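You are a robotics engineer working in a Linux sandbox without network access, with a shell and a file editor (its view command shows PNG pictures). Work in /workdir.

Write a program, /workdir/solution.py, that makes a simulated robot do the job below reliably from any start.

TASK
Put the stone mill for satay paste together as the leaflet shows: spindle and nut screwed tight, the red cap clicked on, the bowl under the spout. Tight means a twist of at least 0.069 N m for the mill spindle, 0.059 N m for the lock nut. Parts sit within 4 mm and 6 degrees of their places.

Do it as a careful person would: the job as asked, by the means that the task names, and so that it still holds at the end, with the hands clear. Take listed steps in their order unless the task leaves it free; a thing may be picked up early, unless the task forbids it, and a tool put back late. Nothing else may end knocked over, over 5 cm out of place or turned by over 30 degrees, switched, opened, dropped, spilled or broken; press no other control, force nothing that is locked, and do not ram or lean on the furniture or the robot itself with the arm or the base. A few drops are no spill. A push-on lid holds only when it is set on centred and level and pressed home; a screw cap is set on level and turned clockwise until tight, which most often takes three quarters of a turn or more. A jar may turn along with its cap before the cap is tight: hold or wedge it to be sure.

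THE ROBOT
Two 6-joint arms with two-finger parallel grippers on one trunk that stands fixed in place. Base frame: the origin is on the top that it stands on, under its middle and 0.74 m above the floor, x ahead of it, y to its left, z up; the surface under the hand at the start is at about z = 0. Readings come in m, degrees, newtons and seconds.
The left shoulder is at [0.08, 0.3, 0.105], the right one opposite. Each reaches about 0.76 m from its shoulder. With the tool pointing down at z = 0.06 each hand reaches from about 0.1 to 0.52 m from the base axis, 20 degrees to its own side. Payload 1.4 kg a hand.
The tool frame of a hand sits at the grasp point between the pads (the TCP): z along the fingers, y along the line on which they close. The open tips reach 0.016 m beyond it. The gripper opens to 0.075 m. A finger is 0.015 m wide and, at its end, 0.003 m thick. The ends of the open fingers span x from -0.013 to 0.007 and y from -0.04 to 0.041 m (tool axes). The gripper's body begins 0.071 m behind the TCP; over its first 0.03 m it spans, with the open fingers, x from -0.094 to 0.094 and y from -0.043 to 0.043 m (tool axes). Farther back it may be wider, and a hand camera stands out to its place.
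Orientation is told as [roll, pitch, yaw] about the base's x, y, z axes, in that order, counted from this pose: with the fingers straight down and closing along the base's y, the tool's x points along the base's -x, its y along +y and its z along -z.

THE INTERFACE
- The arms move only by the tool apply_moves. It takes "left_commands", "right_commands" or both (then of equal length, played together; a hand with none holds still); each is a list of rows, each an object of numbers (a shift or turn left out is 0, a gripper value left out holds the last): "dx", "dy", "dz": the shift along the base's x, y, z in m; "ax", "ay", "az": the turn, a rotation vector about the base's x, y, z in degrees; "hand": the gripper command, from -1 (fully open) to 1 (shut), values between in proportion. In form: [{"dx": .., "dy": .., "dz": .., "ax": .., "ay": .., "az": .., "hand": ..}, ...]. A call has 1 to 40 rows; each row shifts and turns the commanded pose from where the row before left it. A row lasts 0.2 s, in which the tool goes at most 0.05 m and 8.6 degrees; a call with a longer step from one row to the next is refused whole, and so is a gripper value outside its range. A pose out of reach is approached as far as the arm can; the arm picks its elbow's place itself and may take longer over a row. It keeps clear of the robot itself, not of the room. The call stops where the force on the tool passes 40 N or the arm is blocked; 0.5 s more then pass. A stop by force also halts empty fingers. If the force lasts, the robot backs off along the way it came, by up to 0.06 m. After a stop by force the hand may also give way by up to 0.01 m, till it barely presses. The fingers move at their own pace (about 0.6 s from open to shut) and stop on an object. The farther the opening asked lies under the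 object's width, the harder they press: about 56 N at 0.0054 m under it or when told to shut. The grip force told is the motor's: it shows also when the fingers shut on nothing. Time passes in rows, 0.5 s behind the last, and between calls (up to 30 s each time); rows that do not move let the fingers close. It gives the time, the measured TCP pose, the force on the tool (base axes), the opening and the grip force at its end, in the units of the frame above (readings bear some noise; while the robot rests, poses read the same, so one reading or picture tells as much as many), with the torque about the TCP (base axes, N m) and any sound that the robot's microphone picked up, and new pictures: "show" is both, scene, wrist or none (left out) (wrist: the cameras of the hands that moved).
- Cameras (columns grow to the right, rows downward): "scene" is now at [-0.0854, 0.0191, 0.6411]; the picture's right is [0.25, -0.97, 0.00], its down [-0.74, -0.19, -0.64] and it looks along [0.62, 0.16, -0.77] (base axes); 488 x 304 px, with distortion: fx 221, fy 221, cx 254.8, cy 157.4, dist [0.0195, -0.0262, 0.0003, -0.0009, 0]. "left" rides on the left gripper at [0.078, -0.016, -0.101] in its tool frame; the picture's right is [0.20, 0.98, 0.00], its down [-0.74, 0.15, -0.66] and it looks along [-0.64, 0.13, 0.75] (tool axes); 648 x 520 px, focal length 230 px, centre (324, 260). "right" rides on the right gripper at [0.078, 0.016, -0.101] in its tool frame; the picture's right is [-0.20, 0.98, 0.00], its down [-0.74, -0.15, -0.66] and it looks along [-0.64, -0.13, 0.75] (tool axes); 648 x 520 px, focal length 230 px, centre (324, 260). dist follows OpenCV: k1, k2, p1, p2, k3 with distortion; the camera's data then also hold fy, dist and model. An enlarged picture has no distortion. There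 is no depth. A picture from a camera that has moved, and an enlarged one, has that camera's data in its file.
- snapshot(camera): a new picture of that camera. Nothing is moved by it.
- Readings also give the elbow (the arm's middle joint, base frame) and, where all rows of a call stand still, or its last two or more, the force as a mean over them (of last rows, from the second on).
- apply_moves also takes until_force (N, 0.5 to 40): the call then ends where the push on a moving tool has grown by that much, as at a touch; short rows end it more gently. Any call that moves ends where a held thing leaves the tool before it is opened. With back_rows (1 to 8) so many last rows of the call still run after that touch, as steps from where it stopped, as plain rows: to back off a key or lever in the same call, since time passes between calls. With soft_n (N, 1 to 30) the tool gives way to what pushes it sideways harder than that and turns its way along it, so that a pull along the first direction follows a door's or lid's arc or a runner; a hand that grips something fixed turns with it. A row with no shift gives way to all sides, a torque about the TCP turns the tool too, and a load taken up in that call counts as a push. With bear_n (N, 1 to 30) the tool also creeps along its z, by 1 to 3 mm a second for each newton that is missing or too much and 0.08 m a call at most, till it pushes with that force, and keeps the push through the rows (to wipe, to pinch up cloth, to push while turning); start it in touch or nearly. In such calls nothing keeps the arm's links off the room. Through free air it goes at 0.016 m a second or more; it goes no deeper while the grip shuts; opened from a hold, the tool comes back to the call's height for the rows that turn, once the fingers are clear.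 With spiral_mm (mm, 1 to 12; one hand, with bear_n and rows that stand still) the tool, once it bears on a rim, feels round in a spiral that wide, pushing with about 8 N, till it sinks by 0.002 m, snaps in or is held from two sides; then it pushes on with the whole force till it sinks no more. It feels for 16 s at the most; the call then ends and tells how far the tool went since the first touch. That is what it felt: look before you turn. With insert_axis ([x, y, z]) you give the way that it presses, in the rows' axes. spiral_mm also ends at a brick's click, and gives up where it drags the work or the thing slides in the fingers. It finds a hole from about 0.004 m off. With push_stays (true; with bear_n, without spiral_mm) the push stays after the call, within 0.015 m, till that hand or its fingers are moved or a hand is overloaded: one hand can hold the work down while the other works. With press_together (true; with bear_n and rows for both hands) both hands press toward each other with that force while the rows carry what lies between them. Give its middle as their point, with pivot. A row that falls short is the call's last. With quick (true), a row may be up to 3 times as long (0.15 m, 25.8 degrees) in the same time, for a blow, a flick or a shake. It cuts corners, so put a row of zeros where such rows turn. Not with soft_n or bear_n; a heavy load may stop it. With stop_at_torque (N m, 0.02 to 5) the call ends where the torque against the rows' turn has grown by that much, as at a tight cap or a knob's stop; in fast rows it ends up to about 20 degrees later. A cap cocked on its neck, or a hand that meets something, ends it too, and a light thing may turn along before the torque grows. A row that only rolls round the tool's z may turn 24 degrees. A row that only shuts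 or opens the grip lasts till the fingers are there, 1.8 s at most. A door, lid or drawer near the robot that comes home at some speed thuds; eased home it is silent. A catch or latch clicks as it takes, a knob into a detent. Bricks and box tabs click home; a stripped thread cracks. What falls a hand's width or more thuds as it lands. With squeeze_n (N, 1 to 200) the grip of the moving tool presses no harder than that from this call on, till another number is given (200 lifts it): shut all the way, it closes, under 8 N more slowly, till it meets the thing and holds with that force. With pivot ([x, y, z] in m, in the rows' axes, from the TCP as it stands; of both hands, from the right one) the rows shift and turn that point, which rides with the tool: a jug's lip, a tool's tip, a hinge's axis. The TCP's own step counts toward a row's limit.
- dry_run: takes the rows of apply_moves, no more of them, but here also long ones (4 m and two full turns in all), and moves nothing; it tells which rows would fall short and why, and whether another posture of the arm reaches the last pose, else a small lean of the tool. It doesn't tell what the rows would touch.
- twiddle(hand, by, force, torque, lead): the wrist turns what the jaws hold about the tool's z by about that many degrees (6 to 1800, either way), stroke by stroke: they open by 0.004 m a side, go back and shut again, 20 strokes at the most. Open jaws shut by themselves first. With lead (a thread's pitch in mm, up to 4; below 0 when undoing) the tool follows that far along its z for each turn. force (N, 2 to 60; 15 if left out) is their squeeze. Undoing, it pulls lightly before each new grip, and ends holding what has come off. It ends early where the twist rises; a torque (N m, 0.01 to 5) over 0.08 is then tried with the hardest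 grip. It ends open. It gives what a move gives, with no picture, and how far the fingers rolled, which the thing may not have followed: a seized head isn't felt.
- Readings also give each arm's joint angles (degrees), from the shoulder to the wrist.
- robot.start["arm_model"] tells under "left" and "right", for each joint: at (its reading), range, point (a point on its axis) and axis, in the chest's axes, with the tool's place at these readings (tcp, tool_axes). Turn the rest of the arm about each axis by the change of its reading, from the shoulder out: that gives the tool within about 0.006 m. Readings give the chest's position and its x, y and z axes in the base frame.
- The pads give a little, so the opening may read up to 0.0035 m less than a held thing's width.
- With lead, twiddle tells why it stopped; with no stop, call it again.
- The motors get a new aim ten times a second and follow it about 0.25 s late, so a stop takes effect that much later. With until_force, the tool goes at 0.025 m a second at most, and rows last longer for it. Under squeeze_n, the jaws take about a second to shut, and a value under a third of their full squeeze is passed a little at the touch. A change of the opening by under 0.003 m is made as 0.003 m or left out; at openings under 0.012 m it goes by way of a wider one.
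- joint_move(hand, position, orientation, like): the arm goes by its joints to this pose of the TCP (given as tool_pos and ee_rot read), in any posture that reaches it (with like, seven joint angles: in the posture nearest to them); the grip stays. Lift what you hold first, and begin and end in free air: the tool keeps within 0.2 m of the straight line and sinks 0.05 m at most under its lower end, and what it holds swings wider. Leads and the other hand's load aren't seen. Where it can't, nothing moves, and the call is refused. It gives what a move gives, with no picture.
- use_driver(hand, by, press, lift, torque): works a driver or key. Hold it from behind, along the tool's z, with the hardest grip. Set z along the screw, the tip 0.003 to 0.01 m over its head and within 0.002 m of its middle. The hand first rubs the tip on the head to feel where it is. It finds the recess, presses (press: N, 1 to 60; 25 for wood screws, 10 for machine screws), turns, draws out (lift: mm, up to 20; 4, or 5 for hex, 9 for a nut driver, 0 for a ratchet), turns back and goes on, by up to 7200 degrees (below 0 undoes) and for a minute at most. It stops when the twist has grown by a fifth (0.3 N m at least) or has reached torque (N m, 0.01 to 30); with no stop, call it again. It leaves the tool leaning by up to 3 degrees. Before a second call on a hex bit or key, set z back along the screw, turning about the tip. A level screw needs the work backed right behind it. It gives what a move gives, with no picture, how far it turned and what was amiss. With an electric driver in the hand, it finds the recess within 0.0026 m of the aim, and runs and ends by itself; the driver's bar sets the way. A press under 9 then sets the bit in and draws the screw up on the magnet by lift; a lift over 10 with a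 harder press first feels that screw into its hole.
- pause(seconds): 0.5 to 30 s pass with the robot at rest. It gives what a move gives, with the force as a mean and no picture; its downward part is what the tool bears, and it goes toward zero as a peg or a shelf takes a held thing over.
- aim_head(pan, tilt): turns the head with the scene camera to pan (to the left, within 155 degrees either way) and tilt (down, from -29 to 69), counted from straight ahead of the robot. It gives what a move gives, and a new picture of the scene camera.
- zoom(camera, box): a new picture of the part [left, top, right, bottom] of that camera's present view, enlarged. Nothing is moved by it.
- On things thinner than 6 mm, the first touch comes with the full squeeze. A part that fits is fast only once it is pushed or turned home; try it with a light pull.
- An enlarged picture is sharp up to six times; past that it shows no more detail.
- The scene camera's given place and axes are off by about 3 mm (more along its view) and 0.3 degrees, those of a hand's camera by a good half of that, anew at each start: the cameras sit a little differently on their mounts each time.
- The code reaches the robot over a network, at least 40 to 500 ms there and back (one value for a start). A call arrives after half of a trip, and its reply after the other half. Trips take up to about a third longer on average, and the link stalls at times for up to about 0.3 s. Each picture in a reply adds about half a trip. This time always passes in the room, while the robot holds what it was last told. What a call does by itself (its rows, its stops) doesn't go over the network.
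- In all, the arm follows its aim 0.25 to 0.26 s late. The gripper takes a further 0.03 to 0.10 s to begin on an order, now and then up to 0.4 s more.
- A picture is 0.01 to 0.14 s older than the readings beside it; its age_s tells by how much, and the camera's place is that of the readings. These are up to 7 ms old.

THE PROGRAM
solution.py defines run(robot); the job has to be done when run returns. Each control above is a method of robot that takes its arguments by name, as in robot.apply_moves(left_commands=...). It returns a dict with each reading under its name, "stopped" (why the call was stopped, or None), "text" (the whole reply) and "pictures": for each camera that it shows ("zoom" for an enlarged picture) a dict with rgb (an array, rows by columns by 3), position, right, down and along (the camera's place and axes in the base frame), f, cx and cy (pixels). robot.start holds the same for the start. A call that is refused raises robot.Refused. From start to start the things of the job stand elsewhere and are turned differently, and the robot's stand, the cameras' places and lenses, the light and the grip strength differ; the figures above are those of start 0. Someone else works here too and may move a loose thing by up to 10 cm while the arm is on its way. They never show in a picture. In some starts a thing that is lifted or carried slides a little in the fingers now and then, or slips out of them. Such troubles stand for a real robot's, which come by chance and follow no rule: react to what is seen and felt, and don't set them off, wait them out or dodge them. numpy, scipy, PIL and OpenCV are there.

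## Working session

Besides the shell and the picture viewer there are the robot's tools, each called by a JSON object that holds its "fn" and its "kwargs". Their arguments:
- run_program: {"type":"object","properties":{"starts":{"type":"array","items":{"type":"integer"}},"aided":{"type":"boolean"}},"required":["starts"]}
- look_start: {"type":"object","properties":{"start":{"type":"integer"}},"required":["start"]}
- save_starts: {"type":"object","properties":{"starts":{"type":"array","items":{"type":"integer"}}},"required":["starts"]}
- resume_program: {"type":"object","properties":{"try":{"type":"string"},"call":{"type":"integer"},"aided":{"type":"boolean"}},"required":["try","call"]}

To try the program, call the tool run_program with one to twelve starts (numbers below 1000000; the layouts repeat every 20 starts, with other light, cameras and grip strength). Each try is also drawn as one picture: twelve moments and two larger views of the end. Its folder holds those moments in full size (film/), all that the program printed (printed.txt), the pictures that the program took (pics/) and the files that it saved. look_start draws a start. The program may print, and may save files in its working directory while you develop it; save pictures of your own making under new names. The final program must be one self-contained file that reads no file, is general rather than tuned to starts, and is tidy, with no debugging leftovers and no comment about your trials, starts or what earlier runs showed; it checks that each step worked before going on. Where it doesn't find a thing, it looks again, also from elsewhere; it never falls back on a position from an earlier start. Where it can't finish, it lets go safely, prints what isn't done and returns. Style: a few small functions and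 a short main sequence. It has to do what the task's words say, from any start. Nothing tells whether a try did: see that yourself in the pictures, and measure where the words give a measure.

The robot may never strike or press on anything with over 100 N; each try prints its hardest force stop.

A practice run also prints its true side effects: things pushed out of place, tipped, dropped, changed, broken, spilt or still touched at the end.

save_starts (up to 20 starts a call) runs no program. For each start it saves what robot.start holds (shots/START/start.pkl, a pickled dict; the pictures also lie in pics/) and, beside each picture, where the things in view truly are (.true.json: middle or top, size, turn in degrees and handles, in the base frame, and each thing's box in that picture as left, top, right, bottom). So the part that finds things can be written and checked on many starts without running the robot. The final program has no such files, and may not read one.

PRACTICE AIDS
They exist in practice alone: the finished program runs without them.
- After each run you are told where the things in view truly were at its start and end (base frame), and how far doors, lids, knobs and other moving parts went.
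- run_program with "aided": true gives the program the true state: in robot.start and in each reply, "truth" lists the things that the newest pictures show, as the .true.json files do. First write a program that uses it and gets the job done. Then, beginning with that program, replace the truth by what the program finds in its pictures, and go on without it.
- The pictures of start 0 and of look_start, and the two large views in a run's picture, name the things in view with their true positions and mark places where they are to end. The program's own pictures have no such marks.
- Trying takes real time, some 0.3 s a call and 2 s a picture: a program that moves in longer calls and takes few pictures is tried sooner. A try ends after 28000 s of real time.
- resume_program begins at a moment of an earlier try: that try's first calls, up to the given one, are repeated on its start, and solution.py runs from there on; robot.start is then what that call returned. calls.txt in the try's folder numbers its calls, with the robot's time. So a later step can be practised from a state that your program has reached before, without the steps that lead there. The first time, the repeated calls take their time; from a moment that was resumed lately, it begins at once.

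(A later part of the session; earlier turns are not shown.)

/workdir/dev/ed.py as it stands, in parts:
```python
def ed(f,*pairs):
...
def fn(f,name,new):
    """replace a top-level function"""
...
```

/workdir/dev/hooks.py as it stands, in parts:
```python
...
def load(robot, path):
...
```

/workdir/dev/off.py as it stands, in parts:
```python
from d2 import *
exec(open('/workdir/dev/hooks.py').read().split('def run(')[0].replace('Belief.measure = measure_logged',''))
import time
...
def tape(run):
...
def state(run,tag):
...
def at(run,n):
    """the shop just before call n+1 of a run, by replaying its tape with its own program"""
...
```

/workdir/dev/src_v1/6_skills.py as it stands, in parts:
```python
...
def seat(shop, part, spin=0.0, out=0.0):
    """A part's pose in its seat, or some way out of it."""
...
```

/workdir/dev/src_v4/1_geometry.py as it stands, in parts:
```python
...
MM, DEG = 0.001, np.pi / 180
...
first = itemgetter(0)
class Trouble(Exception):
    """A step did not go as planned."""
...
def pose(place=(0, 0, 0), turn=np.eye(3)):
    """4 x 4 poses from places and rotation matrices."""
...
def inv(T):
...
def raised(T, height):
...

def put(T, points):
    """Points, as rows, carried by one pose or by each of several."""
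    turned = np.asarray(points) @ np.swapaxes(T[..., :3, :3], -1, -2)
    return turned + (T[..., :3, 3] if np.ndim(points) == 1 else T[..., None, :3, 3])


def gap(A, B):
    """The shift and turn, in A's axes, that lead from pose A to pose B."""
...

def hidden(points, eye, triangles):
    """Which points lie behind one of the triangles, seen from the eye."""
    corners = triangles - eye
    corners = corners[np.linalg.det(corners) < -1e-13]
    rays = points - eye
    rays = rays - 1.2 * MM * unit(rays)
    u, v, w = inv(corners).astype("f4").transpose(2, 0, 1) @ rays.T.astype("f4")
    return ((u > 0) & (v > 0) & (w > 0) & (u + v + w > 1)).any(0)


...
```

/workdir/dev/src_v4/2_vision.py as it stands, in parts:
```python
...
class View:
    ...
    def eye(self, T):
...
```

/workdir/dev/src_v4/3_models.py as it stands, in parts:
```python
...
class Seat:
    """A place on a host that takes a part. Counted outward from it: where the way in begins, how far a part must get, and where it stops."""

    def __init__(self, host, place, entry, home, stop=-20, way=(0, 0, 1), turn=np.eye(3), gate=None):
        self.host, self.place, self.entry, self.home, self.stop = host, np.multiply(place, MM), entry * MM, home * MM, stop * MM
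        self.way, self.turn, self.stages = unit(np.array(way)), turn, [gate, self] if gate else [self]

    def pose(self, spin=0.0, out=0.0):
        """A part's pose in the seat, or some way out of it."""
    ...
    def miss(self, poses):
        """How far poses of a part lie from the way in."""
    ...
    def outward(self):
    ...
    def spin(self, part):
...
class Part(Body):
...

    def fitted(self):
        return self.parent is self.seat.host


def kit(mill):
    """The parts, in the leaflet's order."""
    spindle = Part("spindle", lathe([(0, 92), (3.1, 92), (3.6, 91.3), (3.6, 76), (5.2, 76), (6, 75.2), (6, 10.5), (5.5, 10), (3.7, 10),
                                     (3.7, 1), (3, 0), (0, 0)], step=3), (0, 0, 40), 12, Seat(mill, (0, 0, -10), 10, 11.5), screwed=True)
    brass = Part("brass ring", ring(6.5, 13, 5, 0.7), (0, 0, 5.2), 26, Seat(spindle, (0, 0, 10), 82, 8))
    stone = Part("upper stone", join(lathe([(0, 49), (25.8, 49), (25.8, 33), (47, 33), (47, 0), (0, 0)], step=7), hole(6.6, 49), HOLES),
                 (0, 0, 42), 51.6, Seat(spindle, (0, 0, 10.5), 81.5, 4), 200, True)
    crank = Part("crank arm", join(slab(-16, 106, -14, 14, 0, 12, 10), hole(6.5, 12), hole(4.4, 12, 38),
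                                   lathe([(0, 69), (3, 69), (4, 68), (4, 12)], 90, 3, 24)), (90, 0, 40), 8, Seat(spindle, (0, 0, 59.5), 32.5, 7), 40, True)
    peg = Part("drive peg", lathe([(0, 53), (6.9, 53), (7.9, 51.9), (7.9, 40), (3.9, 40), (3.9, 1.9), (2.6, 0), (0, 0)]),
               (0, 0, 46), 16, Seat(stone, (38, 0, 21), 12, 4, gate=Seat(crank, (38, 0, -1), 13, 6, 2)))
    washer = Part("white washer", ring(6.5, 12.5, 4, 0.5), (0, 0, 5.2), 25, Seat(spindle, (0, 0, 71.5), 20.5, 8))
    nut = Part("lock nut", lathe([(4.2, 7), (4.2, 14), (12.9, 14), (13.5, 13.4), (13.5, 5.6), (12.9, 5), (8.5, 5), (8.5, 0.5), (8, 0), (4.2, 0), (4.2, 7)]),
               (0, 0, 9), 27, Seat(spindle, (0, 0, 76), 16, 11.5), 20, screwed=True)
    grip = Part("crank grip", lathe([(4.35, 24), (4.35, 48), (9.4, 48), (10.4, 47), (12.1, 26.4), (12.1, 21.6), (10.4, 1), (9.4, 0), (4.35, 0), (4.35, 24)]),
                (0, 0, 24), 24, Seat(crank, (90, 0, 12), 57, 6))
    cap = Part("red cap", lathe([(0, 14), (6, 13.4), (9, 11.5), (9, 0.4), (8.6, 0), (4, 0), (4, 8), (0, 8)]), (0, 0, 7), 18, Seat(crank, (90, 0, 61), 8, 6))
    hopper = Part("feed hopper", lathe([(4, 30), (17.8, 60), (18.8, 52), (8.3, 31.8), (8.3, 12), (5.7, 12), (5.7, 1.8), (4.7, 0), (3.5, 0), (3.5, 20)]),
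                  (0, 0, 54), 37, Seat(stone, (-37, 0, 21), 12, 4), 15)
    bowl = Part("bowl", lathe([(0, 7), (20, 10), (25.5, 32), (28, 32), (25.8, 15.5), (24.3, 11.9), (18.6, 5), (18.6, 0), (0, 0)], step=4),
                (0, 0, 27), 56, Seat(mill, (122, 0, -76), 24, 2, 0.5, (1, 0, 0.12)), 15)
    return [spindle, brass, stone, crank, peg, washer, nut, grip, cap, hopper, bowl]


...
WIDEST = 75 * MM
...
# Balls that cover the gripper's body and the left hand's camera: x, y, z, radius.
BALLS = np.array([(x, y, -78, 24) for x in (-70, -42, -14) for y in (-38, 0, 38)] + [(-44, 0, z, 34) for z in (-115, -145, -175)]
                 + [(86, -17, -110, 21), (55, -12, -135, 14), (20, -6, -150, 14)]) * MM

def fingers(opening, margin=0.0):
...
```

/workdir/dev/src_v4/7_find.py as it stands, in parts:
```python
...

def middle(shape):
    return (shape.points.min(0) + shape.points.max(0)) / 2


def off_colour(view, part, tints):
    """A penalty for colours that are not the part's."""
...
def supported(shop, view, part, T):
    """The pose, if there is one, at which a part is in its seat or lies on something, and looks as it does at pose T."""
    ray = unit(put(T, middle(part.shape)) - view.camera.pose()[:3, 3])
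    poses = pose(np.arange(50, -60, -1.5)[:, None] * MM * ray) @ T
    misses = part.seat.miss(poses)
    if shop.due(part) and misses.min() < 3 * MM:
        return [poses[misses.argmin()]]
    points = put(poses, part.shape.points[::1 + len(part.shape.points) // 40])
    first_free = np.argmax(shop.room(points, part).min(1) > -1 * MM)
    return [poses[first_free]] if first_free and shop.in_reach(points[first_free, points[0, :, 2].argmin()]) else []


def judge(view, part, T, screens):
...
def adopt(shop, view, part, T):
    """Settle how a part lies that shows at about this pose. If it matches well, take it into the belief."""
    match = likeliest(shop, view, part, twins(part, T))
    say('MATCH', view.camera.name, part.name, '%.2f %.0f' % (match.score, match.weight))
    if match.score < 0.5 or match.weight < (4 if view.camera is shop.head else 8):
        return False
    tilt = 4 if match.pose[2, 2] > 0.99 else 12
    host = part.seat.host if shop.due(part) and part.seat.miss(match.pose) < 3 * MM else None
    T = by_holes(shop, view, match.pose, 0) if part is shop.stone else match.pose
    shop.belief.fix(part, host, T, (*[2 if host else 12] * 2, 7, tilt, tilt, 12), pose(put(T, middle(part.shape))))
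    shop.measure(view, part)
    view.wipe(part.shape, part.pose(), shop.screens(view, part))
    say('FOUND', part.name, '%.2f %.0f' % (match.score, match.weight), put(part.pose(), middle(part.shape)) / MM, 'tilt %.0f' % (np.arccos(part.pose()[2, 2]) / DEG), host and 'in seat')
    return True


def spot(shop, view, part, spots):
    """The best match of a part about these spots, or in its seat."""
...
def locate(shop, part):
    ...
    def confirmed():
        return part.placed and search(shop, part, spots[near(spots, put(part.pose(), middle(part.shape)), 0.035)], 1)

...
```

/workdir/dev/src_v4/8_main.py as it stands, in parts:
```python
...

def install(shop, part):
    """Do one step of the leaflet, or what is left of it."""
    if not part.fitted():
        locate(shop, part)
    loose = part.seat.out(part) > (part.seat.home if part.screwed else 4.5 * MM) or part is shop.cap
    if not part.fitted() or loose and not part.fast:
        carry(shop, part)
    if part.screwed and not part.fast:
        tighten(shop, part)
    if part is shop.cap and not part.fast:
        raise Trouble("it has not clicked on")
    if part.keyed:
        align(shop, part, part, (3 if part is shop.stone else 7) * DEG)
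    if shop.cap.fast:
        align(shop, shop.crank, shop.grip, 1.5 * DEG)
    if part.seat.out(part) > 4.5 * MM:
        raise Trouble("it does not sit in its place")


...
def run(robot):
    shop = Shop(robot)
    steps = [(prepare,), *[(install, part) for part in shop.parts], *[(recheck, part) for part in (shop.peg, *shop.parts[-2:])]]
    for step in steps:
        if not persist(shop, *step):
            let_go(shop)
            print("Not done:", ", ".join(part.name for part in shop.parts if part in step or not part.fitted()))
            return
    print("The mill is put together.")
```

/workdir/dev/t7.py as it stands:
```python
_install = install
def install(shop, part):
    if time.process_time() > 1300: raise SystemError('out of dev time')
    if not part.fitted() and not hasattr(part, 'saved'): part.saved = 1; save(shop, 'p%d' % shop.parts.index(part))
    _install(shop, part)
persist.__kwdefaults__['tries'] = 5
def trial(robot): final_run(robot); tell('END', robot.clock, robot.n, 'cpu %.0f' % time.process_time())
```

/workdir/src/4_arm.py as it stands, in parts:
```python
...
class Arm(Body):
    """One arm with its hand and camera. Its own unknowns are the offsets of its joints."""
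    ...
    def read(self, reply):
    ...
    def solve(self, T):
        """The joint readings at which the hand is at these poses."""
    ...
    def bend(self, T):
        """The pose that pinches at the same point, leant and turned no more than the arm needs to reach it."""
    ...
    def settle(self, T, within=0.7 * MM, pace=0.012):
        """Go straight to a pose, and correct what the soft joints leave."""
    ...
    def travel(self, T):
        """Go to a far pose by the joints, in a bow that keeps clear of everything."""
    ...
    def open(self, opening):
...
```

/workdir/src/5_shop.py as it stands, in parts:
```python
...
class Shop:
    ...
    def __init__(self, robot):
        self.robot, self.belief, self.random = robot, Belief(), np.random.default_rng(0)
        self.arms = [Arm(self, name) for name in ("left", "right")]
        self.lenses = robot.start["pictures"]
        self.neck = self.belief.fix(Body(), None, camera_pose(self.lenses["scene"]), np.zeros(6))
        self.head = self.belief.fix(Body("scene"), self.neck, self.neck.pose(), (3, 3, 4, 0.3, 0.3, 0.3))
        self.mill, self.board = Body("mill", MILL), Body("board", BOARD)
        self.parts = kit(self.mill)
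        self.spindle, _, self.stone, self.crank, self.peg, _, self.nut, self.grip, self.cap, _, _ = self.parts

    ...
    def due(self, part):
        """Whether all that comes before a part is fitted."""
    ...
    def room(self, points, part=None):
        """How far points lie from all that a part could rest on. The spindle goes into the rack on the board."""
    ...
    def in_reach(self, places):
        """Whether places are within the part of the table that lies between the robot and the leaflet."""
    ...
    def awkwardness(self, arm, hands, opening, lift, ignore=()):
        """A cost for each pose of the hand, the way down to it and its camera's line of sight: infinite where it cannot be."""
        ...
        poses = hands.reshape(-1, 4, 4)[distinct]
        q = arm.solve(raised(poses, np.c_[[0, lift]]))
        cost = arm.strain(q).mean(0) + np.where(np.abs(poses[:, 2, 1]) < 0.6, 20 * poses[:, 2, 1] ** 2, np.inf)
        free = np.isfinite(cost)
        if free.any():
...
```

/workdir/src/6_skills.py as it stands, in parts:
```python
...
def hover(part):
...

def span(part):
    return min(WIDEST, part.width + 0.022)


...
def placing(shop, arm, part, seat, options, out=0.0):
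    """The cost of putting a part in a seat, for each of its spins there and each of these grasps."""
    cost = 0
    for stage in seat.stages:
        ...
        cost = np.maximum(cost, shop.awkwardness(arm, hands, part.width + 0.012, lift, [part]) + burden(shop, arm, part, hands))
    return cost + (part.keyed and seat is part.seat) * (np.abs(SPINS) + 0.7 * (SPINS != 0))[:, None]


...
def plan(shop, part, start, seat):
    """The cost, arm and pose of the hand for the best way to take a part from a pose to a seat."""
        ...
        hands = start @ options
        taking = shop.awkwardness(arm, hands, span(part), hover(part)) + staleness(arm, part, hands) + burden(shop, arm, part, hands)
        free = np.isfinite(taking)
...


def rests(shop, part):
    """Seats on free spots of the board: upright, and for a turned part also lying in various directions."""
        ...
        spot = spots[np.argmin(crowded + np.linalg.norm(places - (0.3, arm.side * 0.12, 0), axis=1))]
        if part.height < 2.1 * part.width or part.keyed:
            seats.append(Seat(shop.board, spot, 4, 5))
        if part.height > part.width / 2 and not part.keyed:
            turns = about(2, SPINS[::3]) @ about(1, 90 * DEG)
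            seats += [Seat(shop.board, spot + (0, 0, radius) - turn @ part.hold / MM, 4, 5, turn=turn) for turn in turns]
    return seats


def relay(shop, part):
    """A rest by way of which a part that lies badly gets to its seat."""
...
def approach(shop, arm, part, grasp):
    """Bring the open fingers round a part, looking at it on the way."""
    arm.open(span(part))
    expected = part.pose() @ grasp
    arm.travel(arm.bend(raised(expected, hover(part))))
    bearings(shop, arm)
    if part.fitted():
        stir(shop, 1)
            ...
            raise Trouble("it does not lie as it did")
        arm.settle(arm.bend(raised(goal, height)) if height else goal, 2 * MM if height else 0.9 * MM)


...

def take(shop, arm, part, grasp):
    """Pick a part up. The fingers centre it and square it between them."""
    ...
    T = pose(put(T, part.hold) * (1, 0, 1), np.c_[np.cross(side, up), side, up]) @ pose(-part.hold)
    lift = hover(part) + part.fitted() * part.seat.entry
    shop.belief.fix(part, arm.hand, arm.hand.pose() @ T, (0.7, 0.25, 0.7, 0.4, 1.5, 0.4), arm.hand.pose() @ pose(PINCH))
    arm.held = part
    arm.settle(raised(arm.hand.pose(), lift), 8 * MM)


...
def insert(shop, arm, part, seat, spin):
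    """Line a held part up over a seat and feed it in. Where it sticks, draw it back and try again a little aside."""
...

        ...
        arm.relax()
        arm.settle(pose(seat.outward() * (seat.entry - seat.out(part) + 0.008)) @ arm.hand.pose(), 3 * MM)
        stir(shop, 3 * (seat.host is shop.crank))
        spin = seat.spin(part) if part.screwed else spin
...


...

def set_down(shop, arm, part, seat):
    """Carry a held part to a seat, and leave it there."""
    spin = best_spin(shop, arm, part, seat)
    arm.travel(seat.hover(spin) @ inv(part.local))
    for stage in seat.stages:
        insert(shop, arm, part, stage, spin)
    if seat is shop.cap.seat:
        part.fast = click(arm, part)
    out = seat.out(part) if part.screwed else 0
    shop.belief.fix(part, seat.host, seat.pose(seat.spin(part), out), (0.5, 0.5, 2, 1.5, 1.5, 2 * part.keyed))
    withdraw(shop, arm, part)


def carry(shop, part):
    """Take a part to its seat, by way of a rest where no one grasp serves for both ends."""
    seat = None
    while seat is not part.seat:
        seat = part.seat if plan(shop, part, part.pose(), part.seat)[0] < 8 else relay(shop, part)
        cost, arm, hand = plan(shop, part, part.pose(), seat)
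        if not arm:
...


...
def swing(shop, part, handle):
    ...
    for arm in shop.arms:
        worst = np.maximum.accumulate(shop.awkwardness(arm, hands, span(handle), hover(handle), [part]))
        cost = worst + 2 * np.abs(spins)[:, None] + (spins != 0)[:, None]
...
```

View /tmp/a.png

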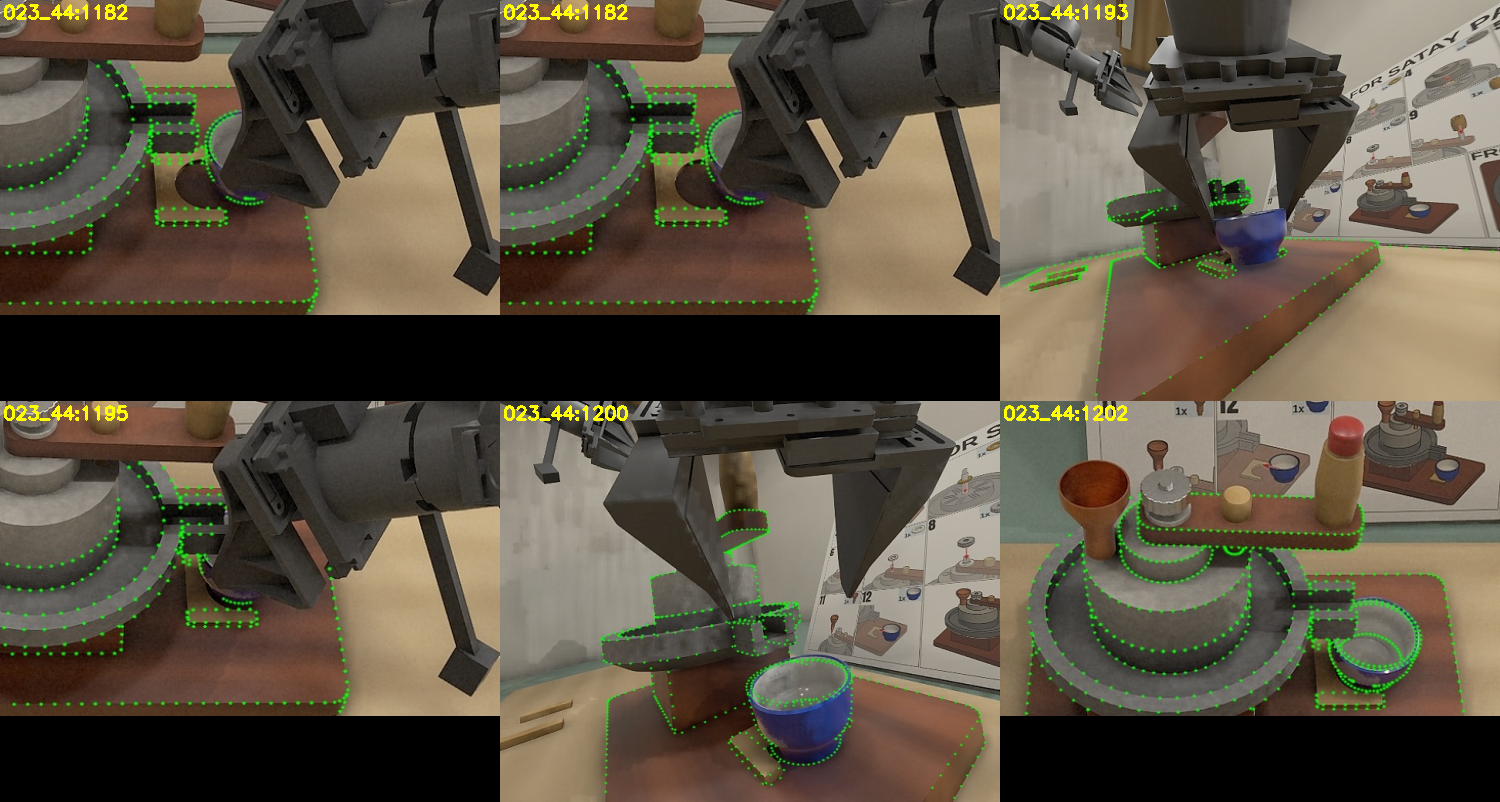

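```bash
cd /workdir && cat > dev/fin.py <<'E'
import sys,pickle,numpy as np,glob,re
# last truth of each thing in a dev run's tape, against the mill
for run in sys.argv[1:]:
    f=open(f'/workdir/runs/{run}/tape.pkl','rb'); s=pickle.load(f); T={}
    while 1:
        try: r=pickle.load(f)[2]
        except EOFError: break
        for t in r.get('truth',[]): T[t['name']]=t
    if not T: continue
    m=T['stone mill base']; a=np.radians(m['yaw']); c=np.array(m['centre'])
    out=[]
    for n,t in T.items():
        if n.startswith('stone mill') or 'leaf' in n: continue
        d=np.array(t['centre'])-c; x=np.cos(a)*d[0]+np.sin(a)*d[1]; y=-np.sin(a)*d[0]+np.cos(a)*d[1]
        out.append('%s %.0f,%.0f,%.0f t%s'%(n.split()[-1],x*1e3+45,y*1e3,t['centre'][2]*1e3,t['tilt'])+(' y%.0f'%(t['yaw']-m['yaw']) if n in('crank arm','upper millstone') else ''))
    print(run[-2:],m['yaw'],*out,sep='; ')
E
python3 dev/fin.py $(cd runs; ls -d 021_* 023_start4[04678])
```

```text
20; -90.0; ring -160,-140,19 t0; millstone -306,-143,34 t0 y177; arm 260,-191,46 t17 y185; peg -58,110,36 t0; washer -95,-140,18 t0; grip 213,126,33 t0; bowl 292,92,25 t0; spindle -320,60,55 t0; nut 72,-125,16 t0; cap 48,-195,16 t0; hopper -386,126,30 t0
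21; -90.0; ring 1,0,102 t0; millstone 0,-1,124 t0 y1; arm 46,-2,182 t2 y-1; peg 37,-1,146 t2; washer 1,-1,163 t2; grip 91,-3,182 t2; hopper -37,-2,150 t0; bowl 122,-0,39 t0; spindle 0,0,135 t0; nut 0,0,172 t0; cap 92,-3,214 t2
23; -90.0; ring 0,1,102 t0; millstone 0,0,124 t0 y2; arm 47,-0,182 t2 y1; peg 38,1,147 t3; washer 1,0,163 t2; grip 92,1,182 t2; hopper -37,0,150 t0; bowl 123,2,39 t0; nut 0,0,172 t0; cap 93,1,214 t2; spindle 0,0,135 t0; extinguisher -486,-610,20 t0
24; -90.0; ring -160,-140,19 t0; millstone -277,-114,34 t0 y230; arm 224,-202,44 t0 y-46; peg -373,-71,12 t71; washer -95,-140,18 t0; grip 265,-10,33 t0; hopper -227,-9,39 t0; bowl 348,36,25 t0; spindle -320,60,55 t0; nut 66,-135,16 t0; cap 39,-256,9 t89
25; -90.0; ring -160,-140,19 t0; millstone -231,-15,34 t0 y26; arm 217,-244,39 t8 y209; peg -313,92,36 t0; washer -95,-140,18 t0; grip 397,77,33 t0; bowl 411,-53,25 t0; spindle -320,60,55 t0; nut -162,-187,16 t0; cap 101,-179,16 t0; hopper -400,114,30 t0
26; -90.0; ring -17,0,102 t0; millstone 0,1,124 t0 y164; arm 47,5,180 t6 y5; peg 36,4,159 t2; washer -107,-141,18 t0; grip 69,109,33 t0; hopper -376,98,39 t0; bowl 404,-16,25 t0; spindle 0,1,135 t0; nut -71,-223,9 t12; cap 92,-151,16 t0; extinguisher -502,-615,20 t0
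28; -90.0; ring -160,-140,19 t0; millstone -313,-61,34 t0 y234; arm 222,-221,42 t8 y241; peg -404,86,7 t84; washer -95,-140,18 t0; grip 149,149,25 t46; hopper -141,78,39 t0; bowl 272,-36,25 t0; spindle -320,60,55 t0; nut -45,-121,16 t0; cap 34,-220,11 t36
29; -90.0; ring -0,1,102 t0; millstone -1,0,124 t0 y-1; arm 46,-0,182 t2 y0; peg 37,-1,146 t2; washer 1,0,163 t2; grip 90,-0,182 t2; hopper -37,1,150 t0; bowl 123,1,39 t0; spindle -0,0,135 t0; nut -0,0,172 t0; cap 92,-0,214 t2
33; -90.0; ring 0,0,102 t0; millstone 0,-1,124 t0 y0; arm 66,126,15 t118 y-6; peg -405,-18,27 t0; washer -95,-141,18 t0; grip 369,-31,33 t0; hopper -237,-76,39 t0; bowl 412,45,25 t0; spindle 0,0,135 t0; nut -26,-292,7 t0; cap 44,-256,7 t0; extinguisher -484,-614,20 t0
35; -90.0; ring 1,1,102 t0; millstone 1,1,124 t0 y1; arm 49,2,180 t8 y2; peg 37,1,146 t1; washer 2,0,166 t8; grip 81,118,33 t0; hopper -215,-24,39 t0; bowl 295,-56,25 t0; spindle -0,0,135 t0; nut -213,-226,13 t90; cap 87,-277,7 t0
37; -90.0; ring 0,0,102 t0; millstone 0,0,124 t0 y0; arm 48,-0,180 t7 y0; peg -158,36,36 t0; washer -95,-140,18 t0; grip 49,148,25 t48; hopper -167,-40,39 t0; bowl 299,96,25 t0; spindle 0,0,135 t0; nut -183,-92,16 t0; cap 87,-205,16 t0
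38; -89.0; ring 0,1,102 t0; millstone 0,1,124 t0 y-1; arm 46,-1,182 t2 y-1; peg 37,0,146 t2; washer 1,1,163 t2; grip 90,-1,182 t2; hopper -38,2,150 t0; bowl 123,2,39 t0; spindle 0,1,135 t0; nut 0,1,172 t0; cap 92,-2,214 t2; extinguisher -500,-599,20 t0
40; -90.0; ring 0,1,102 t0; millstone -1,1,124 t0 y1; arm 46,-0,182 t2 y0; peg 37,1,146 t2; washer 0,1,163 t2; grip 91,-0,182 t2; bowl 121,1,39 t0; spindle 0,0,135 t0; nut 0,0,172 t0; cap 92,-0,214 t2; hopper -38,1,150 t0
44; -90.0; ring -1,1,102 t0; millstone -1,1,124 t0 y1; arm 46,-0,182 t2 y-1; peg 37,0,146 t3; washer 1,0,163 t2; grip 91,-0,182 t2; hopper -38,0,150 t0; bowl 123,4,42 t8; spindle 0,0,135 t0; nut 0,0,172 t0; cap 92,-1,214 t2
46; -90.0; ring -0,0,102 t0; millstone 1,0,124 t0 y0; arm 46,-0,182 t2 y0; peg 37,0,147 t1; washer 1,0,163 t2; grip 90,-0,182 t2; hopper -36,0,150 t0; bowl 123,1,39 t0; spindle -0,0,135 t0; nut -0,0,172 t0; cap 92,-0,214 t2
47; -90.0; ring -1,1,102 t0; millstone 0,0,124 t0 y-1; arm 45,-1,182 t2 y-1; peg 36,-1,146 t2; washer 0,0,163 t2; grip 90,-1,182 t2; hopper -38,1,150 t0; bowl 121,-0,39 t0; spindle 0,0,135 t0; nut 0,0,172 t0; cap 91,-2,214 t2; extinguisher -485,-613,20 t0
48; -90.0; ring 0,1,102 t0; millstone 0,0,124 t0 y0; arm 46,-0,182 t2 y1; peg 37,0,146 t2; washer 1,0,163 t2; grip 91,1,182 t2; hopper -37,0,150 t0; bowl 123,-0,39 t0; spindle 0,0,135 t0; nut 0,0,172 t0; cap 92,1,214 t2
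```

```bash
cd /workdir && export OMP_NUM_THREADS=1 OPENBLAS_NUM_THREADS=1 && cat > /tmp/e2.py <<'E'
import sys; sys.path.insert(0,'/workdir/dev')
from ed import *
ed('src/1_geometry.py','''def put(T, points):''','''def backed(T, height):
    """Poses of a hand drawn back upward, along the faces of its fingers."""
    return pose(np.asarray(height)[..., None] * ((0, 0, 1) - T[..., :3, 1] * T[..., 2:3, 1])) @ T


def put(T, points):''')
ed('src/3_models.py','turn=np.eye(3), gate=None):','turn=np.eye(3), gate=None, play=0.5, price=0):',
'''[gate, self] if gate else [self]
''','''[gate, self] if gate else [self]
        self.play, self.price = play, price
''',
'Seat(mill, (122, 0, -76), 24, 2, 0.5, (1, 0, 0.12)), 15)','Seat(mill, (122, 0, -76.3), 24, 2, 0.5, (1, 0, 0), play=2.5), 15)',
'''for y in (-38, 0, 38)] + [(-44, 0, z, 34) for z in (-115, -145, -175)]
                 + [(86''','''for y in (-38, 0, 38)] + [(-76, y, -68, 20) for y in (-36, 0, 36)]
                 + [(-44, 0, z, 34) for z in (-115, -145, -175)] + [(86''')
ed('src/5_shop.py','q = arm.solve(raised(poses, np.c_[[0, lift]]))','q = arm.solve(backed(poses, np.c_[[0, lift]]))')
ed('src/6_skills.py','''def span(part):
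    return min(WIDEST, part.width + 0.022)
''','''def spans(part):
    """How wide the fingers open for a part: as a rule, and in a tight spot."""
    return np.minimum(WIDEST, part.width + np.array((0.022, 0.012)))


def reaching(shop, arm, part, hands, ignore=()):
    """For both spans, the cost of bringing the fingers round a part at these poses."""
    return np.array([shop.awkwardness(arm, hands, span, hover(part), ignore) + extra for span, extra in zip(spans(part), (0, 3))])
''',
'taking = shop.awkwardness(arm, hands, span(part), hover(part)) + staleness','taking = reaching(shop, arm, part, hands).min(0) + staleness',
'return cost + (part.keyed and','return cost + seat.price + (part.keyed and',
'''        if part.height < 2.1 * part.width or part.keyed:
            seats.append(Seat(shop.board, spot, 4, 5))
''','''        seats.append(Seat(shop.board, spot, 4, 15, price=15 * (part.height > 2.1 * part.width and not part.keyed)))
''','part.hold / MM, 4, 5, turn=turn)','part.hold / MM, 4, 15, turn=turn)',
'''    arm.open(span(part))
    expected = part.pose() @ grasp
    arm.travel(arm.bend(raised(expected, hover(part))))
''','''    expected = part.pose() @ grasp
    arm.open(spans(part)[reaching(shop, arm, part, expected[None]).argmin()])
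    arm.travel(arm.bend(backed(expected, hover(part))))
''','arm.settle(arm.bend(raised(goal, height)) if height','arm.settle(arm.bend(backed(goal, height)) if height',
'shop.awkwardness(arm, hands, span(handle), hover(handle), [part]))','reaching(shop, arm, handle, hands, [part]).min(0))',
'''    lift = hover(part) + part.fitted() * part.seat.entry
''','''    seated = shop.due(part) and part.seat.miss(part.pose()) < 10 * MM
''','''    arm.settle(raised(arm.hand.pose(), lift), 8 * MM)
''','''    if seated:
        draw(arm, part, part.seat)
    arm.settle(raised(arm.hand.pose(), hover(part)), 8 * MM)
''',
'''def take(shop, arm, part, grasp):''','''def draw(arm, part, seat):
    """Draw a held part back out of a seat."""
    arm.settle(pose(seat.outward() * (seat.entry - seat.out(part) + 0.008)) @ arm.hand.pose(), 3 * MM)


def take(shop, arm, part, grasp):''',
'''        arm.settle(pose(seat.outward() * (seat.entry - seat.out(part) + 0.008)) @ arm.hand.pose(), 3 * MM)
        stir''','''        draw(arm, part, seat)
        stir''',
'(0.5, 0.5, 2, 1.5, 1.5, 2 * part.keyed))','(seat.play, seat.play, 2, 3 * seat.play, 3 * seat.play, 2 * part.keyed))')
ed('src/5_shop.py','self.grip, self.cap, _, _ = self.parts','self.grip, self.cap, self.hopper, self.bowl = self.parts')
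ed('src/8_main.py','''def install(shop, part):''','''def astray(shop, part):
    """Whether a part is not home in its seat. The bowl can also lie beside it, or aslant."""
    shift, turn = np.linalg.norm(gap(part.seat.pose(part.seat.spin(part)), part.pose()).reshape(2, 3), axis=1)
    return shift > 3.2 * MM or turn > 4 * DEG if part is shop.bowl else part.seat.out(part) > 4.5 * MM


def install(shop, part):''',
'loose = part.seat.out(part) > (part.seat.home if part.screwed else 4.5 * MM) or part is shop.cap','loose = part.seat.out(part) > part.seat.home if part.screwed else astray(shop, part) or part is shop.cap',
'    if part.seat.out(part) > 4.5 * MM:\n','    if astray(shop, part):\n','(shop.peg, *shop.parts[-2:])','(shop.peg, shop.hopper, shop.bowl)')
ed('src/7_find.py','''    if match.score < 0.5 or match.weight < (4 if view.camera is shop.head else 8):
''','''    if match.score < 0.5 or match.weight < 8:
''')
E
python3 /tmp/e2.py; ./build.sh dev/t7.py; cat > dev/n1.py <<'E'
from off import *
Arm.allows=lambda s,T: True
shop=at('023_57',1091); p=shop.grip
t=time.time()
c,a,h=plan(shop,p,p.pose(),p.seat); print(c,a and a.name,h, time.time()-t)
print(reaching(shop,a,p,h[None]))
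r=relay(shop,p); print(r.place,r.turn,plan(shop,p,p.pose(),r),plan(shop,p,r.pose(),p.seat)[0], time.time()-t)
E
cd dev; python3 n1.py; sed -n 1,40p h4.py
```

```text
1685 solution.py
11.540204904326126 right [[-0.8  -0.47  0.38  0.56]
 [-0.11  0.73  0.67 -0.03]
 [-0.59  0.49 -0.64  0.04]
 [ 0.    0.    0.    1.  ]] 0.12535333633422852
[[ inf]
 [11.5]]
[ 0.1  -0.13  0.02] [[ 0. -1.  0.]
 [ 0.  0.  1.]
 [-1.  0.  0.]] (np.float64(11.849535004408013), <d2.Arm object at 0x7f07c19c7ed0>, array([[-0.8 , -0.47,  0.38,  0.56],
       [-0.11,  0.73,  0.67, -0.03],
       [-0.59,  0.49, -0.64,  0.04],
       [ 0.  ,  0.  ,  0.  ,  1.  ]])) 0.29081605939469357 5.2217698097229
from off import *
LOG={}
def say(*a):
    if a[0]=='FOUND': LOG[a[1]]=a[2]
    if a[0]=='MILL': LOG['mill']=LOG.get('mill','')+' '+a[1]
import d2; d2.say=say
class Replay:
    def __init__(self,s):
        self.start=pickle.load(open(f'/workdir/shots/{s}/start.pkl','rb')); self.pics,self.t=survey_data(s)
        log=pickle.load(open(glob.glob(f'/workdir/runs/00[78]_start{s}/log.pkl')[-1],'rb')); self.whole=[r for t,r in log if t=='scene'][0]
    def aim_head(self,**k): return self.whole
def setup(s,parts=False):
    R=Replay(s); shop=Shop(R); m=mosaic(R.whole['pictures']['scene'],R.pics)
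    for a in shop.arms: a.q=a.solve(a.rest); a.nudge(np.zeros(6))
    shop.panorama=lambda: View(m,shop.head); shop.picture=lambda *a: View(m,shop.head)
    keep=d2.discover
    if not parts: d2.discover=lambda *a: None
    v=d2.survey(shop); d2.discover=keep
    return shop,R.t,v
def report(s,shop,t,t0):
    out=['mill'+LOG.pop('mill'),'e%.0f'%(np.linalg.norm(shop.mill.pose()[:3,3]-t['stone mill base']['centre']-np.array([0,.045,.045]))/MM)]
    for p in shop.parts:
        x=t.get(NAMES.get(p.name,p.name)); n=p.name.split()[-1]
        if p not in shop.known(): out.append(n+':LOST'); continue
        e=np.linalg.norm(put(p.pose(),middle(p.shape))-x['centre'])/MM if x else -1; tilt=np.arccos(p.pose()[2,2])/DEG
        if p.name in('crank grip','brass ring','white washer'): tilt=min(tilt,180-tilt)
        dy=(np.arctan2(*p.pose()[1::-1,0])/DEG-x['yaw']+180)%360-180 if p.keyed and x else 0
        if e>8 or e<0 or abs(tilt-x['tilt'])>9 or abs(dy)>5 or float(LOG[p.name][:4])<.55: out.append('%s:%s e%.0f t%.0f/%s y%.0f'%(n,LOG[p.name],e,tilt,x and x['tilt'],dy))
    print(s,'%.0fs'%(time.time()-t0),*out,flush=True)
if __name__=='__main__':
  for s in map(int,sys.argv[1:]):
    t0=time.time(); shop,t,v=setup(s,True)
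    report(s,shop,t,t0)
```

```bash
cd /workdir && cat > dev/n2.py <<'E'
import sys,pickle,numpy as np,glob,re
NAMES = {'spindle': 'mill spindle', 'brass ring': 'brass bearing ring', 'upper stone': 'upper millstone', 'red cap': 'grip cap', 'bowl': 'small blue bowl'}
for run in sys.argv[1:]:
    L=open(f'/workdir/runs/{run}/log.txt').read().split('\n'); ev=[]
    for i,l in enumerate(L):
        m=re.match(r'(\d+) \d+s FOUND ([a-z ]+) ([\d.]+) (\d+) \[(.*)\]',l)
        if m and 'scene' in L[i-1] and (int(m[4])<9 or m[2]=='lock nut'): ev.append((int(m[1]),m[2],m[3],m[4],np.array(m[5].split(),float)))
    f=open(f'/workdir/runs/{run}/tape.pkl','rb'); s=pickle.load(f); T={t['name']:t for t in s.get('truth',[])}; n=0; out=[]
    for e in ev:
        while n<e[0]:
            n+=1
            for t in pickle.load(f)[2].get('truth',[]): T[t['name']]=t
        t=T.get(NAMES.get(e[1],e[1])); d=np.linalg.norm(np.array(t['centre'])*1e3-e[4]) if t else -1
        out.append('%s %s/%s %s'%(e[1].split()[-1],e[2],e[3],'ok' if 0<=d<15 else 'FALSE'))
    print(run[-2:],*out,sep='; ')
E
python3 dev/n2.py $(cd runs; ls -d 021_* 023_*)
```

```text
20
21; nut 0.83/23 ok; nut 0.82/23 ok
23; nut 0.87/26 ok; nut 0.85/25 ok; nut 0.85/25 ok; peg 0.52/6 FALSE; nut 0.86/25 ok; peg 0.53/6 FALSE; nut 0.86/26 ok
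24
25
26; nut 0.83/18 ok; nut 0.79/16 ok; nut 0.81/17 ok; nut 0.80/15 ok; grip 0.57/7 FALSE; nut 0.79/15 ok; nut 0.81/14 ok; nut 0.79/16 ok; grip 0.53/6 FALSE; nut 0.78/14 ok; grip 0.54/6 FALSE
28
29; nut 0.72/18 ok
33; nut 0.66/4 FALSE; nut 0.70/12 FALSE; nut 0.61/9 ok; nut 0.70/12 FALSE; nut 0.64/4 FALSE; arm 0.54/8 FALSE; nut 0.67/5 FALSE; arm 0.52/7 FALSE; arm 0.56/7 FALSE
35; nut 0.62/5 FALSE; nut 0.65/10 FALSE; nut 0.76/16 ok; nut 0.76/16 ok; nut 0.71/12 FALSE; nut 0.73/4 FALSE; nut 0.78/19 ok; nut 0.70/11 FALSE; nut 0.79/19 ok; grip 0.52/5 FALSE; grip 0.54/6 FALSE; nut 0.74/5 FALSE; nut 0.70/11 FALSE; nut 0.70/12 FALSE
37; nut 0.74/18 ok; nut 0.76/19 ok; nut 0.71/17 ok; nut 0.73/17 ok; nut 0.73/17 ok; nut 0.72/16 ok; nut 0.73/17 ok; nut 0.73/17 ok; nut 0.69/16 ok
38; nut 0.90/20 ok; nut 0.88/21 ok
40; nut 0.74/18 ok; nut 0.72/18 ok
42; nut 0.68/17 ok
44; nut 0.69/14 ok
45; nut 0.74/21 ok
46; nut 0.72/16 ok
47; nut 0.69/17 ok
48; nut 0.78/22 ok
53; nut 0.54/12 ok
55; nut 0.64/9 FALSE; nut 0.58/5 FALSE; nut 0.53/5 FALSE; washer 0.55/7 FALSE; nut 0.61/6 FALSE; nut 0.52/4 FALSE
57; nut 0.74/20 ok
```

```bash
cd /workdir && grep "FOUND\|MATCH\|LOOK\|: " runs/023_start55/log.txt | grep -v " mv " | grep "nut\|washer" | cut -c1-110 | head -60
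```

```text
19 14s MATCH scene white washer 0.95 20
19 14s FOUND white washer 0.95 20 [225.3   72.02  11.73] tilt 1 None
19 14s MATCH scene lock nut 0.64 9
19 14s FOUND lock nut 0.64 9 [215.48  70.65  19.87] tilt 2 None
516 873s LOOK white washer right 7 9 0.45 1
517 873s MATCH right white washer 0.68 9
517 873s FOUND white washer 0.68 9 [221.5   66.65  21.78] tilt 96 None
519 881s white washer: there is no way to hold it
535 881s MATCH scene white washer 0.95 20
535 881s FOUND white washer 0.95 20 [224.02  72.89  12.58] tilt 1 None
535 881s MATCH scene lock nut 0.58 5
535 881s FOUND lock nut 0.58 5 [213.63  71.01  21.32] tilt 2 None
537 923s LOOK white washer right 8 9 0.93 6
538 923s MATCH right white washer 0.63 8
539 930s MATCH scene white washer 0.46 3
539 930s MATCH scene white washer 0.46 3
539 930s MATCH scene white washer 0.46 3
541 963s LOOK white washer right 101 327 0.00 -inf
543 978s white washer: the arm was stopped on its way
561 987s MATCH scene white washer 0.95 20
561 987s FOUND white washer 0.95 20 [224.    72.99  12.63] tilt 1 None
561 987s MATCH scene lock nut 0.53 5
561 987s FOUND lock nut 0.53 5 [214.07  71.4   20.71] tilt 1 None
563 1028s LOOK white washer right 8 9 0.47 2
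564 1028s MATCH right white washer 0.44 2
565 1035s MATCH scene white washer 0.55 7
565 1035s FOUND white washer 0.55 7 [ 137.28 -499.22    6.89] tilt 72 None
567 1052s LOOK white washer right 9 9 0.45 1
568 1052s MATCH right white washer 0.29 -1
569 1061s MATCH scene white washer 0.49 4
569 1061s MATCH scene white washer 0.49 4
571 1086s LOOK white washer left 104 323 0.29 -2
574 1103s LOOK white washer right 86 219 -0.15 -15
577 1117s LOOK white washer left 36 133 -0.02 -3
580 1131s LOOK white washer right 30 97 0.54 3
581 1131s MATCH right white washer 0.48 3
584 1149s LOOK white washer left 16 67 0.14 -5
587 1164s LOOK white washer left 222 1765 0.30 -2
590 1182s LOOK white washer right 225 1543 -0.09 -3
593 1196s LOOK white washer left 175 1318 0.94 9
594 1196s MATCH left white washer 0.91 11
594 1196s FOUND white washer 0.91 11 [220.89  71.86  18.81] tilt 13 None
602 1215s white washer: it does not lie as it did
620 1223s MATCH scene white washer 0.96 20
620 1223s FOUND white washer 0.96 20 [223.78  72.73  12.99] tilt 1 None
620 1223s MATCH scene lock nut 0.61 6
620 1223s FOUND lock nut 0.61 6 [213.47  70.94  22.44] tilt 0 None
622 1264s LOOK white washer right 8 9 0.08 -2
623 1270s MATCH scene white washer 0.43 2
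623 1270s MATCH scene white washer 0.43 2
623 1270s MATCH scene white washer 0.43 2
625 1302s LOOK white washer right 97 326 0.00 -inf
628 1318s LOOK white washer left 81 229 0.31 -1
631 1334s LOOK white washer right 57 148 0.50 5
632 1334s MATCH right white washer 0.50 5
635 1351s LOOK white washer left 25 91 0.19 -1
638 1365s LOOK white washer left 20 66 0.39 1
639 1365s MATCH left white washer 0.16 -5
642 1382s LOOK white washer right 206 1765 0.00 -inf
645 1397s LOOK white washer left 204 1559 0.50 6
```

```bash
cd /workdir && export OMP_NUM_THREADS=1 OPENBLAS_NUM_THREADS=1 && cat > /tmp/e3.py <<'E'
import sys; sys.path.insert(0,'/workdir/dev')
from ed import *
fn('src/6_skills.py','relay','''
def route(shop, part):
    """Where to take a part: to its seat or, where no one grasp serves for both ends, to a rest first."""
    def by_way_of(rest):
        there = plan(shop, part, part.pose(), rest)[0]
        return there + 2 + min(20, plan(shop, part, rest.pose(), part.seat)[0]) if np.isfinite(there) else there

    direct = plan(shop, part, part.pose(), part.seat)[0]
    return min([(direct, part.seat), *[(by_way_of(rest), rest) for rest in rests(shop, part) if direct > 8]], key=first)[1]
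''')
ed('src/6_skills.py','''    """Take a part to its seat, by way of a rest where no one grasp serves for both ends."""
    seat = None
    while seat is not part.seat:
        seat = part.seat if plan(shop, part, part.pose(), part.seat)[0] < 8 else relay(shop, part)
''','''    """Take a part to its seat."""
    for _ in range(3):
        seat = route(shop, part)
''','''        set_down(shop, arm, part, seat)


def tighten''','''        set_down(shop, arm, part, seat)
        if seat is part.seat:
            return
    raise Trouble("there is no way to get it to its seat")


def tighten''')
ed('src/7_find.py','''    points = put(poses, part.shape.points[::1 + len(part.shape.points) // 40])
    first_free = np.argmax(shop.room(points, part).min(1) > -1 * MM)
    return [poses[first_free]] if first_free and shop.in_reach(points[first_free, points[0, :, 2].argmin()]) else []
''','''    points = put(poses, part.shape.points[::1 + len(part.shape.points) // 40])
    k = np.argmax(shop.room(points, part).min(1) > -1 * MM)
    taken = any(np.linalg.norm(other.middle() - put(poses[k], middle(part.shape))) < 16 * MM for other in shop.parts if other.placed and other is not part)
    return [poses[k]] if k and not taken and shop.in_reach(points[k, points[0, :, 2].argmin()]) else []
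''','''def middle(shape):
    return (shape.points.min(0) + shape.points.max(0)) / 2


''','','put(part.pose(), middle(part.shape)), 0.035)','part.middle(), 0.035)')
ed('src/1_geometry.py','''def hidden(points''','''def middle(shape):
    return (shape.points.min(0) + shape.points.max(0)) / 2


def hidden(points''')
ed('src/3_models.py','''    def fitted(self):''','''    def middle(self):
        return put(self.pose(), middle(self.shape))

    def fitted(self):''')
E
python3 /tmp/e3.py; ./build.sh dev/t7.py; sed -i 's/r=relay(shop,p)/r=route(shop,p)/' dev/m9.py; cd dev; (python3 m7.py 023_start4{0,2,4,5,6} > /tmp/o1 &  python3 m7.py 023_start4{7,8} 023_start5{3,5,7} > /tmp/o2; wait); cat /tmp/o1 /tmp/o2
```

```text
1692 solution.py
40; spindle l0.0/22>l0.0/45 b0.0; ring r2.0/52>r2.1/45 b0.0; stone l2.1/45>l3.0/38 b0.0; arm r1.3/38>r1.3/38 b0.0; washer l1.3/38>l1.8/45 b0.0; nut none; grip r0.1/38>r0.1/45 b0.0; cap none; hopper l0.1/53>l0.1/52 b0.0; bowl r0.5/53>r0.6/53 b0.0
42; spindle l0.0/23>l0.0/30 b0.0; ring r2.1/52>r1.8/53 b0.0; stone l2.9/45>l3.3/38 b0.0; arm r2.4/38>r2.4/38 b0.0; peg l1.1/38>l1.1/45 b0.0
44; spindle l0.0/30>l0.4/38 b0.0; ring r2.0/45>r2.1/45 b0.0; stone l3.0/45>l3.8/38 b0.0; arm r1.4/38>r1.4/38 b0.0; peg none; washer l1.2/45>l3.1/45 b0.0; nut l1.1/45>r2.5/53 b0.0; grip r0.1/37>r0.1/45 b0.0; cap l1.8/75>l2.3/75 b0.0; hopper l0.1/45>l0.1/45 b0.0; bowl r0.6/52>r0.7/52 b0.0
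45; spindle l0.0/45>l0.8/52 b0.0; ring r2.0/52>r2.2/45 b0.0; stone l0.7/53>l1.1/38 b0.0
46; spindle l0.0/30>l0.3/38 b0.0; ring r2.1/45>r1.9/45 b0.0; stone l3.3/52>l5.1/45 b0.0; arm r2.2/45>r2.3/37 b0.0; peg l1.2/53>l1.2/52 b0.0; washer l1.2/45>r3.3/38 b0.0; nut none; grip r0.2/38>r0.5/45 b0.0; cap none; hopper l0.1/53>l0.1/52 b0.0; bowl r0.5/52>r0.6/52 b0.0
47; spindle l0.0/23>l0.0/30 b0.0; ring l2.3/45>l2.2/45 b0.0; stone l0.8/38>l0.8/37 b0.0; arm r0.4/45>r0.6/45 b0.0; peg l1.3/45>l1.3/45 b0.0; washer r1.4/53>r1.2/52 b0.0; nut l1.3/30>l3.3/30 b0.0; grip r0.1/52>r0.1/52 b0.0; cap none; hopper l0.2/38>l0.2/38 b0.0; bowl r0.7/52>r0.8/53 b0.0
48; spindle l0.0/23>l0.2/30 b0.0; ring r2.0/52>r1.8/52 b0.0; stone l3.1/45>l3.6/37 b0.0; arm l0.5/53>l0.6/60 b0.0; peg none; washer l1.2/37>l2.4/38 b0.0; nut none; grip r0.3/90>r1.2/82 b0.0; cap r2.4/37>r1.4/38 b0.0; hopper l0.1/37>l0.1/38 b0.0; bowl r0.7/45>r0.8/52 b0.0
53; spindle l0.0/22>l0.0/30 b0.0; ring r2.0/45>r1.8/52 b0.0; stone l1.4/53>l3.0/38 b0.0; arm r2.5/45>r2.5/45 b0.0; peg l1.2/45>l1.2/52 b0.0
55; spindle l0.0/23>l0.0/37 b0.0; ring r2.2/45>l2.4/45 b0.0; stone l2.5/45>l3.0/38 b0.0; arm r0.1/38>r0.1/37 b0.0; peg l1.2/45>l1.2/45 b0.0; washer l1.9/30>r2.8/37 b0.0
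57; spindle l0.0/30>l0.1/30 b0.0; ring r2.0/53>r2.0/52 b0.0; stone l1.1/45>l2.1/38 b0.0; arm r1.5/60>r1.3/37 b0.0; peg l1.2/45>l1.2/45 b0.0; washer l1.2/37>l2.2/45 b0.0; nut none
```

```bash
cd /workdir && export OMP_NUM_THREADS=1 OPENBLAS_NUM_THREADS=1 && cat > dev/n3.py <<'E'
from off import *
Arm.allows=lambda s,T: True
for run,k in (('023_start46',5),('023_start47',6),('023_start46',6),('023_start46',8),('023_start46',2)):
    shop=state(run,'p%d'%k); p=shop.parts[k]
    print(p.name,p.pose()[:3,3]/MM, np.arccos(p.pose()[2,2])/DEG)
    if k!=2:
        z=16*MM if k==5 else 9*MM*(shop.room(p.pose()[None,:3,3]*(1,1,0)+(0,0,.005))[0]<0)
        p.local=pose((*p.local[:2,3],z))
    c,a,h=plan(shop,p,p.pose(),p.seat); g=inv(p.pose())@h
    print(' ',a.name,'%.1f'%c,'reach',reaching(shop,a,p,h[None]).ravel(),'place %.1f'%placing(shop,a,p,p.seat,g[None]).min(),a.solve(h)/DEG)
E
cd dev; python3 n3.py
```

```text
white washer [277.96  72.3    7.8 ] 1.7024205034492164
  left 1.2 reach [0.21 3.82] place 1.0 [-52.87 102.52  47.45  73.02  16.38 -17.45]
lock nut [214.33 216.89   3.04] 5.476807369769505
  left 1.3 reach [0.75 4.25] place 0.6 [-36.09 127.54  40.59  37.8   14.47 -33.94]
lock nut [201.16  34.3  -10.63] 13.373866764615961Traceback (most recent call last):
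  File "/workdir/dev/n3.py", line 9, in <module>
    c,a,h=plan(shop,p,p.pose(),p.seat); g=inv(p.pose())@h
                                          ~~~~~~~~~~~~~^~
ValueError: matmul: Input operand 1 does not have enough dimensions (has 0, gufunc core with signature (n?,k),(k,m?)->(n?,m?) requires 1)
```

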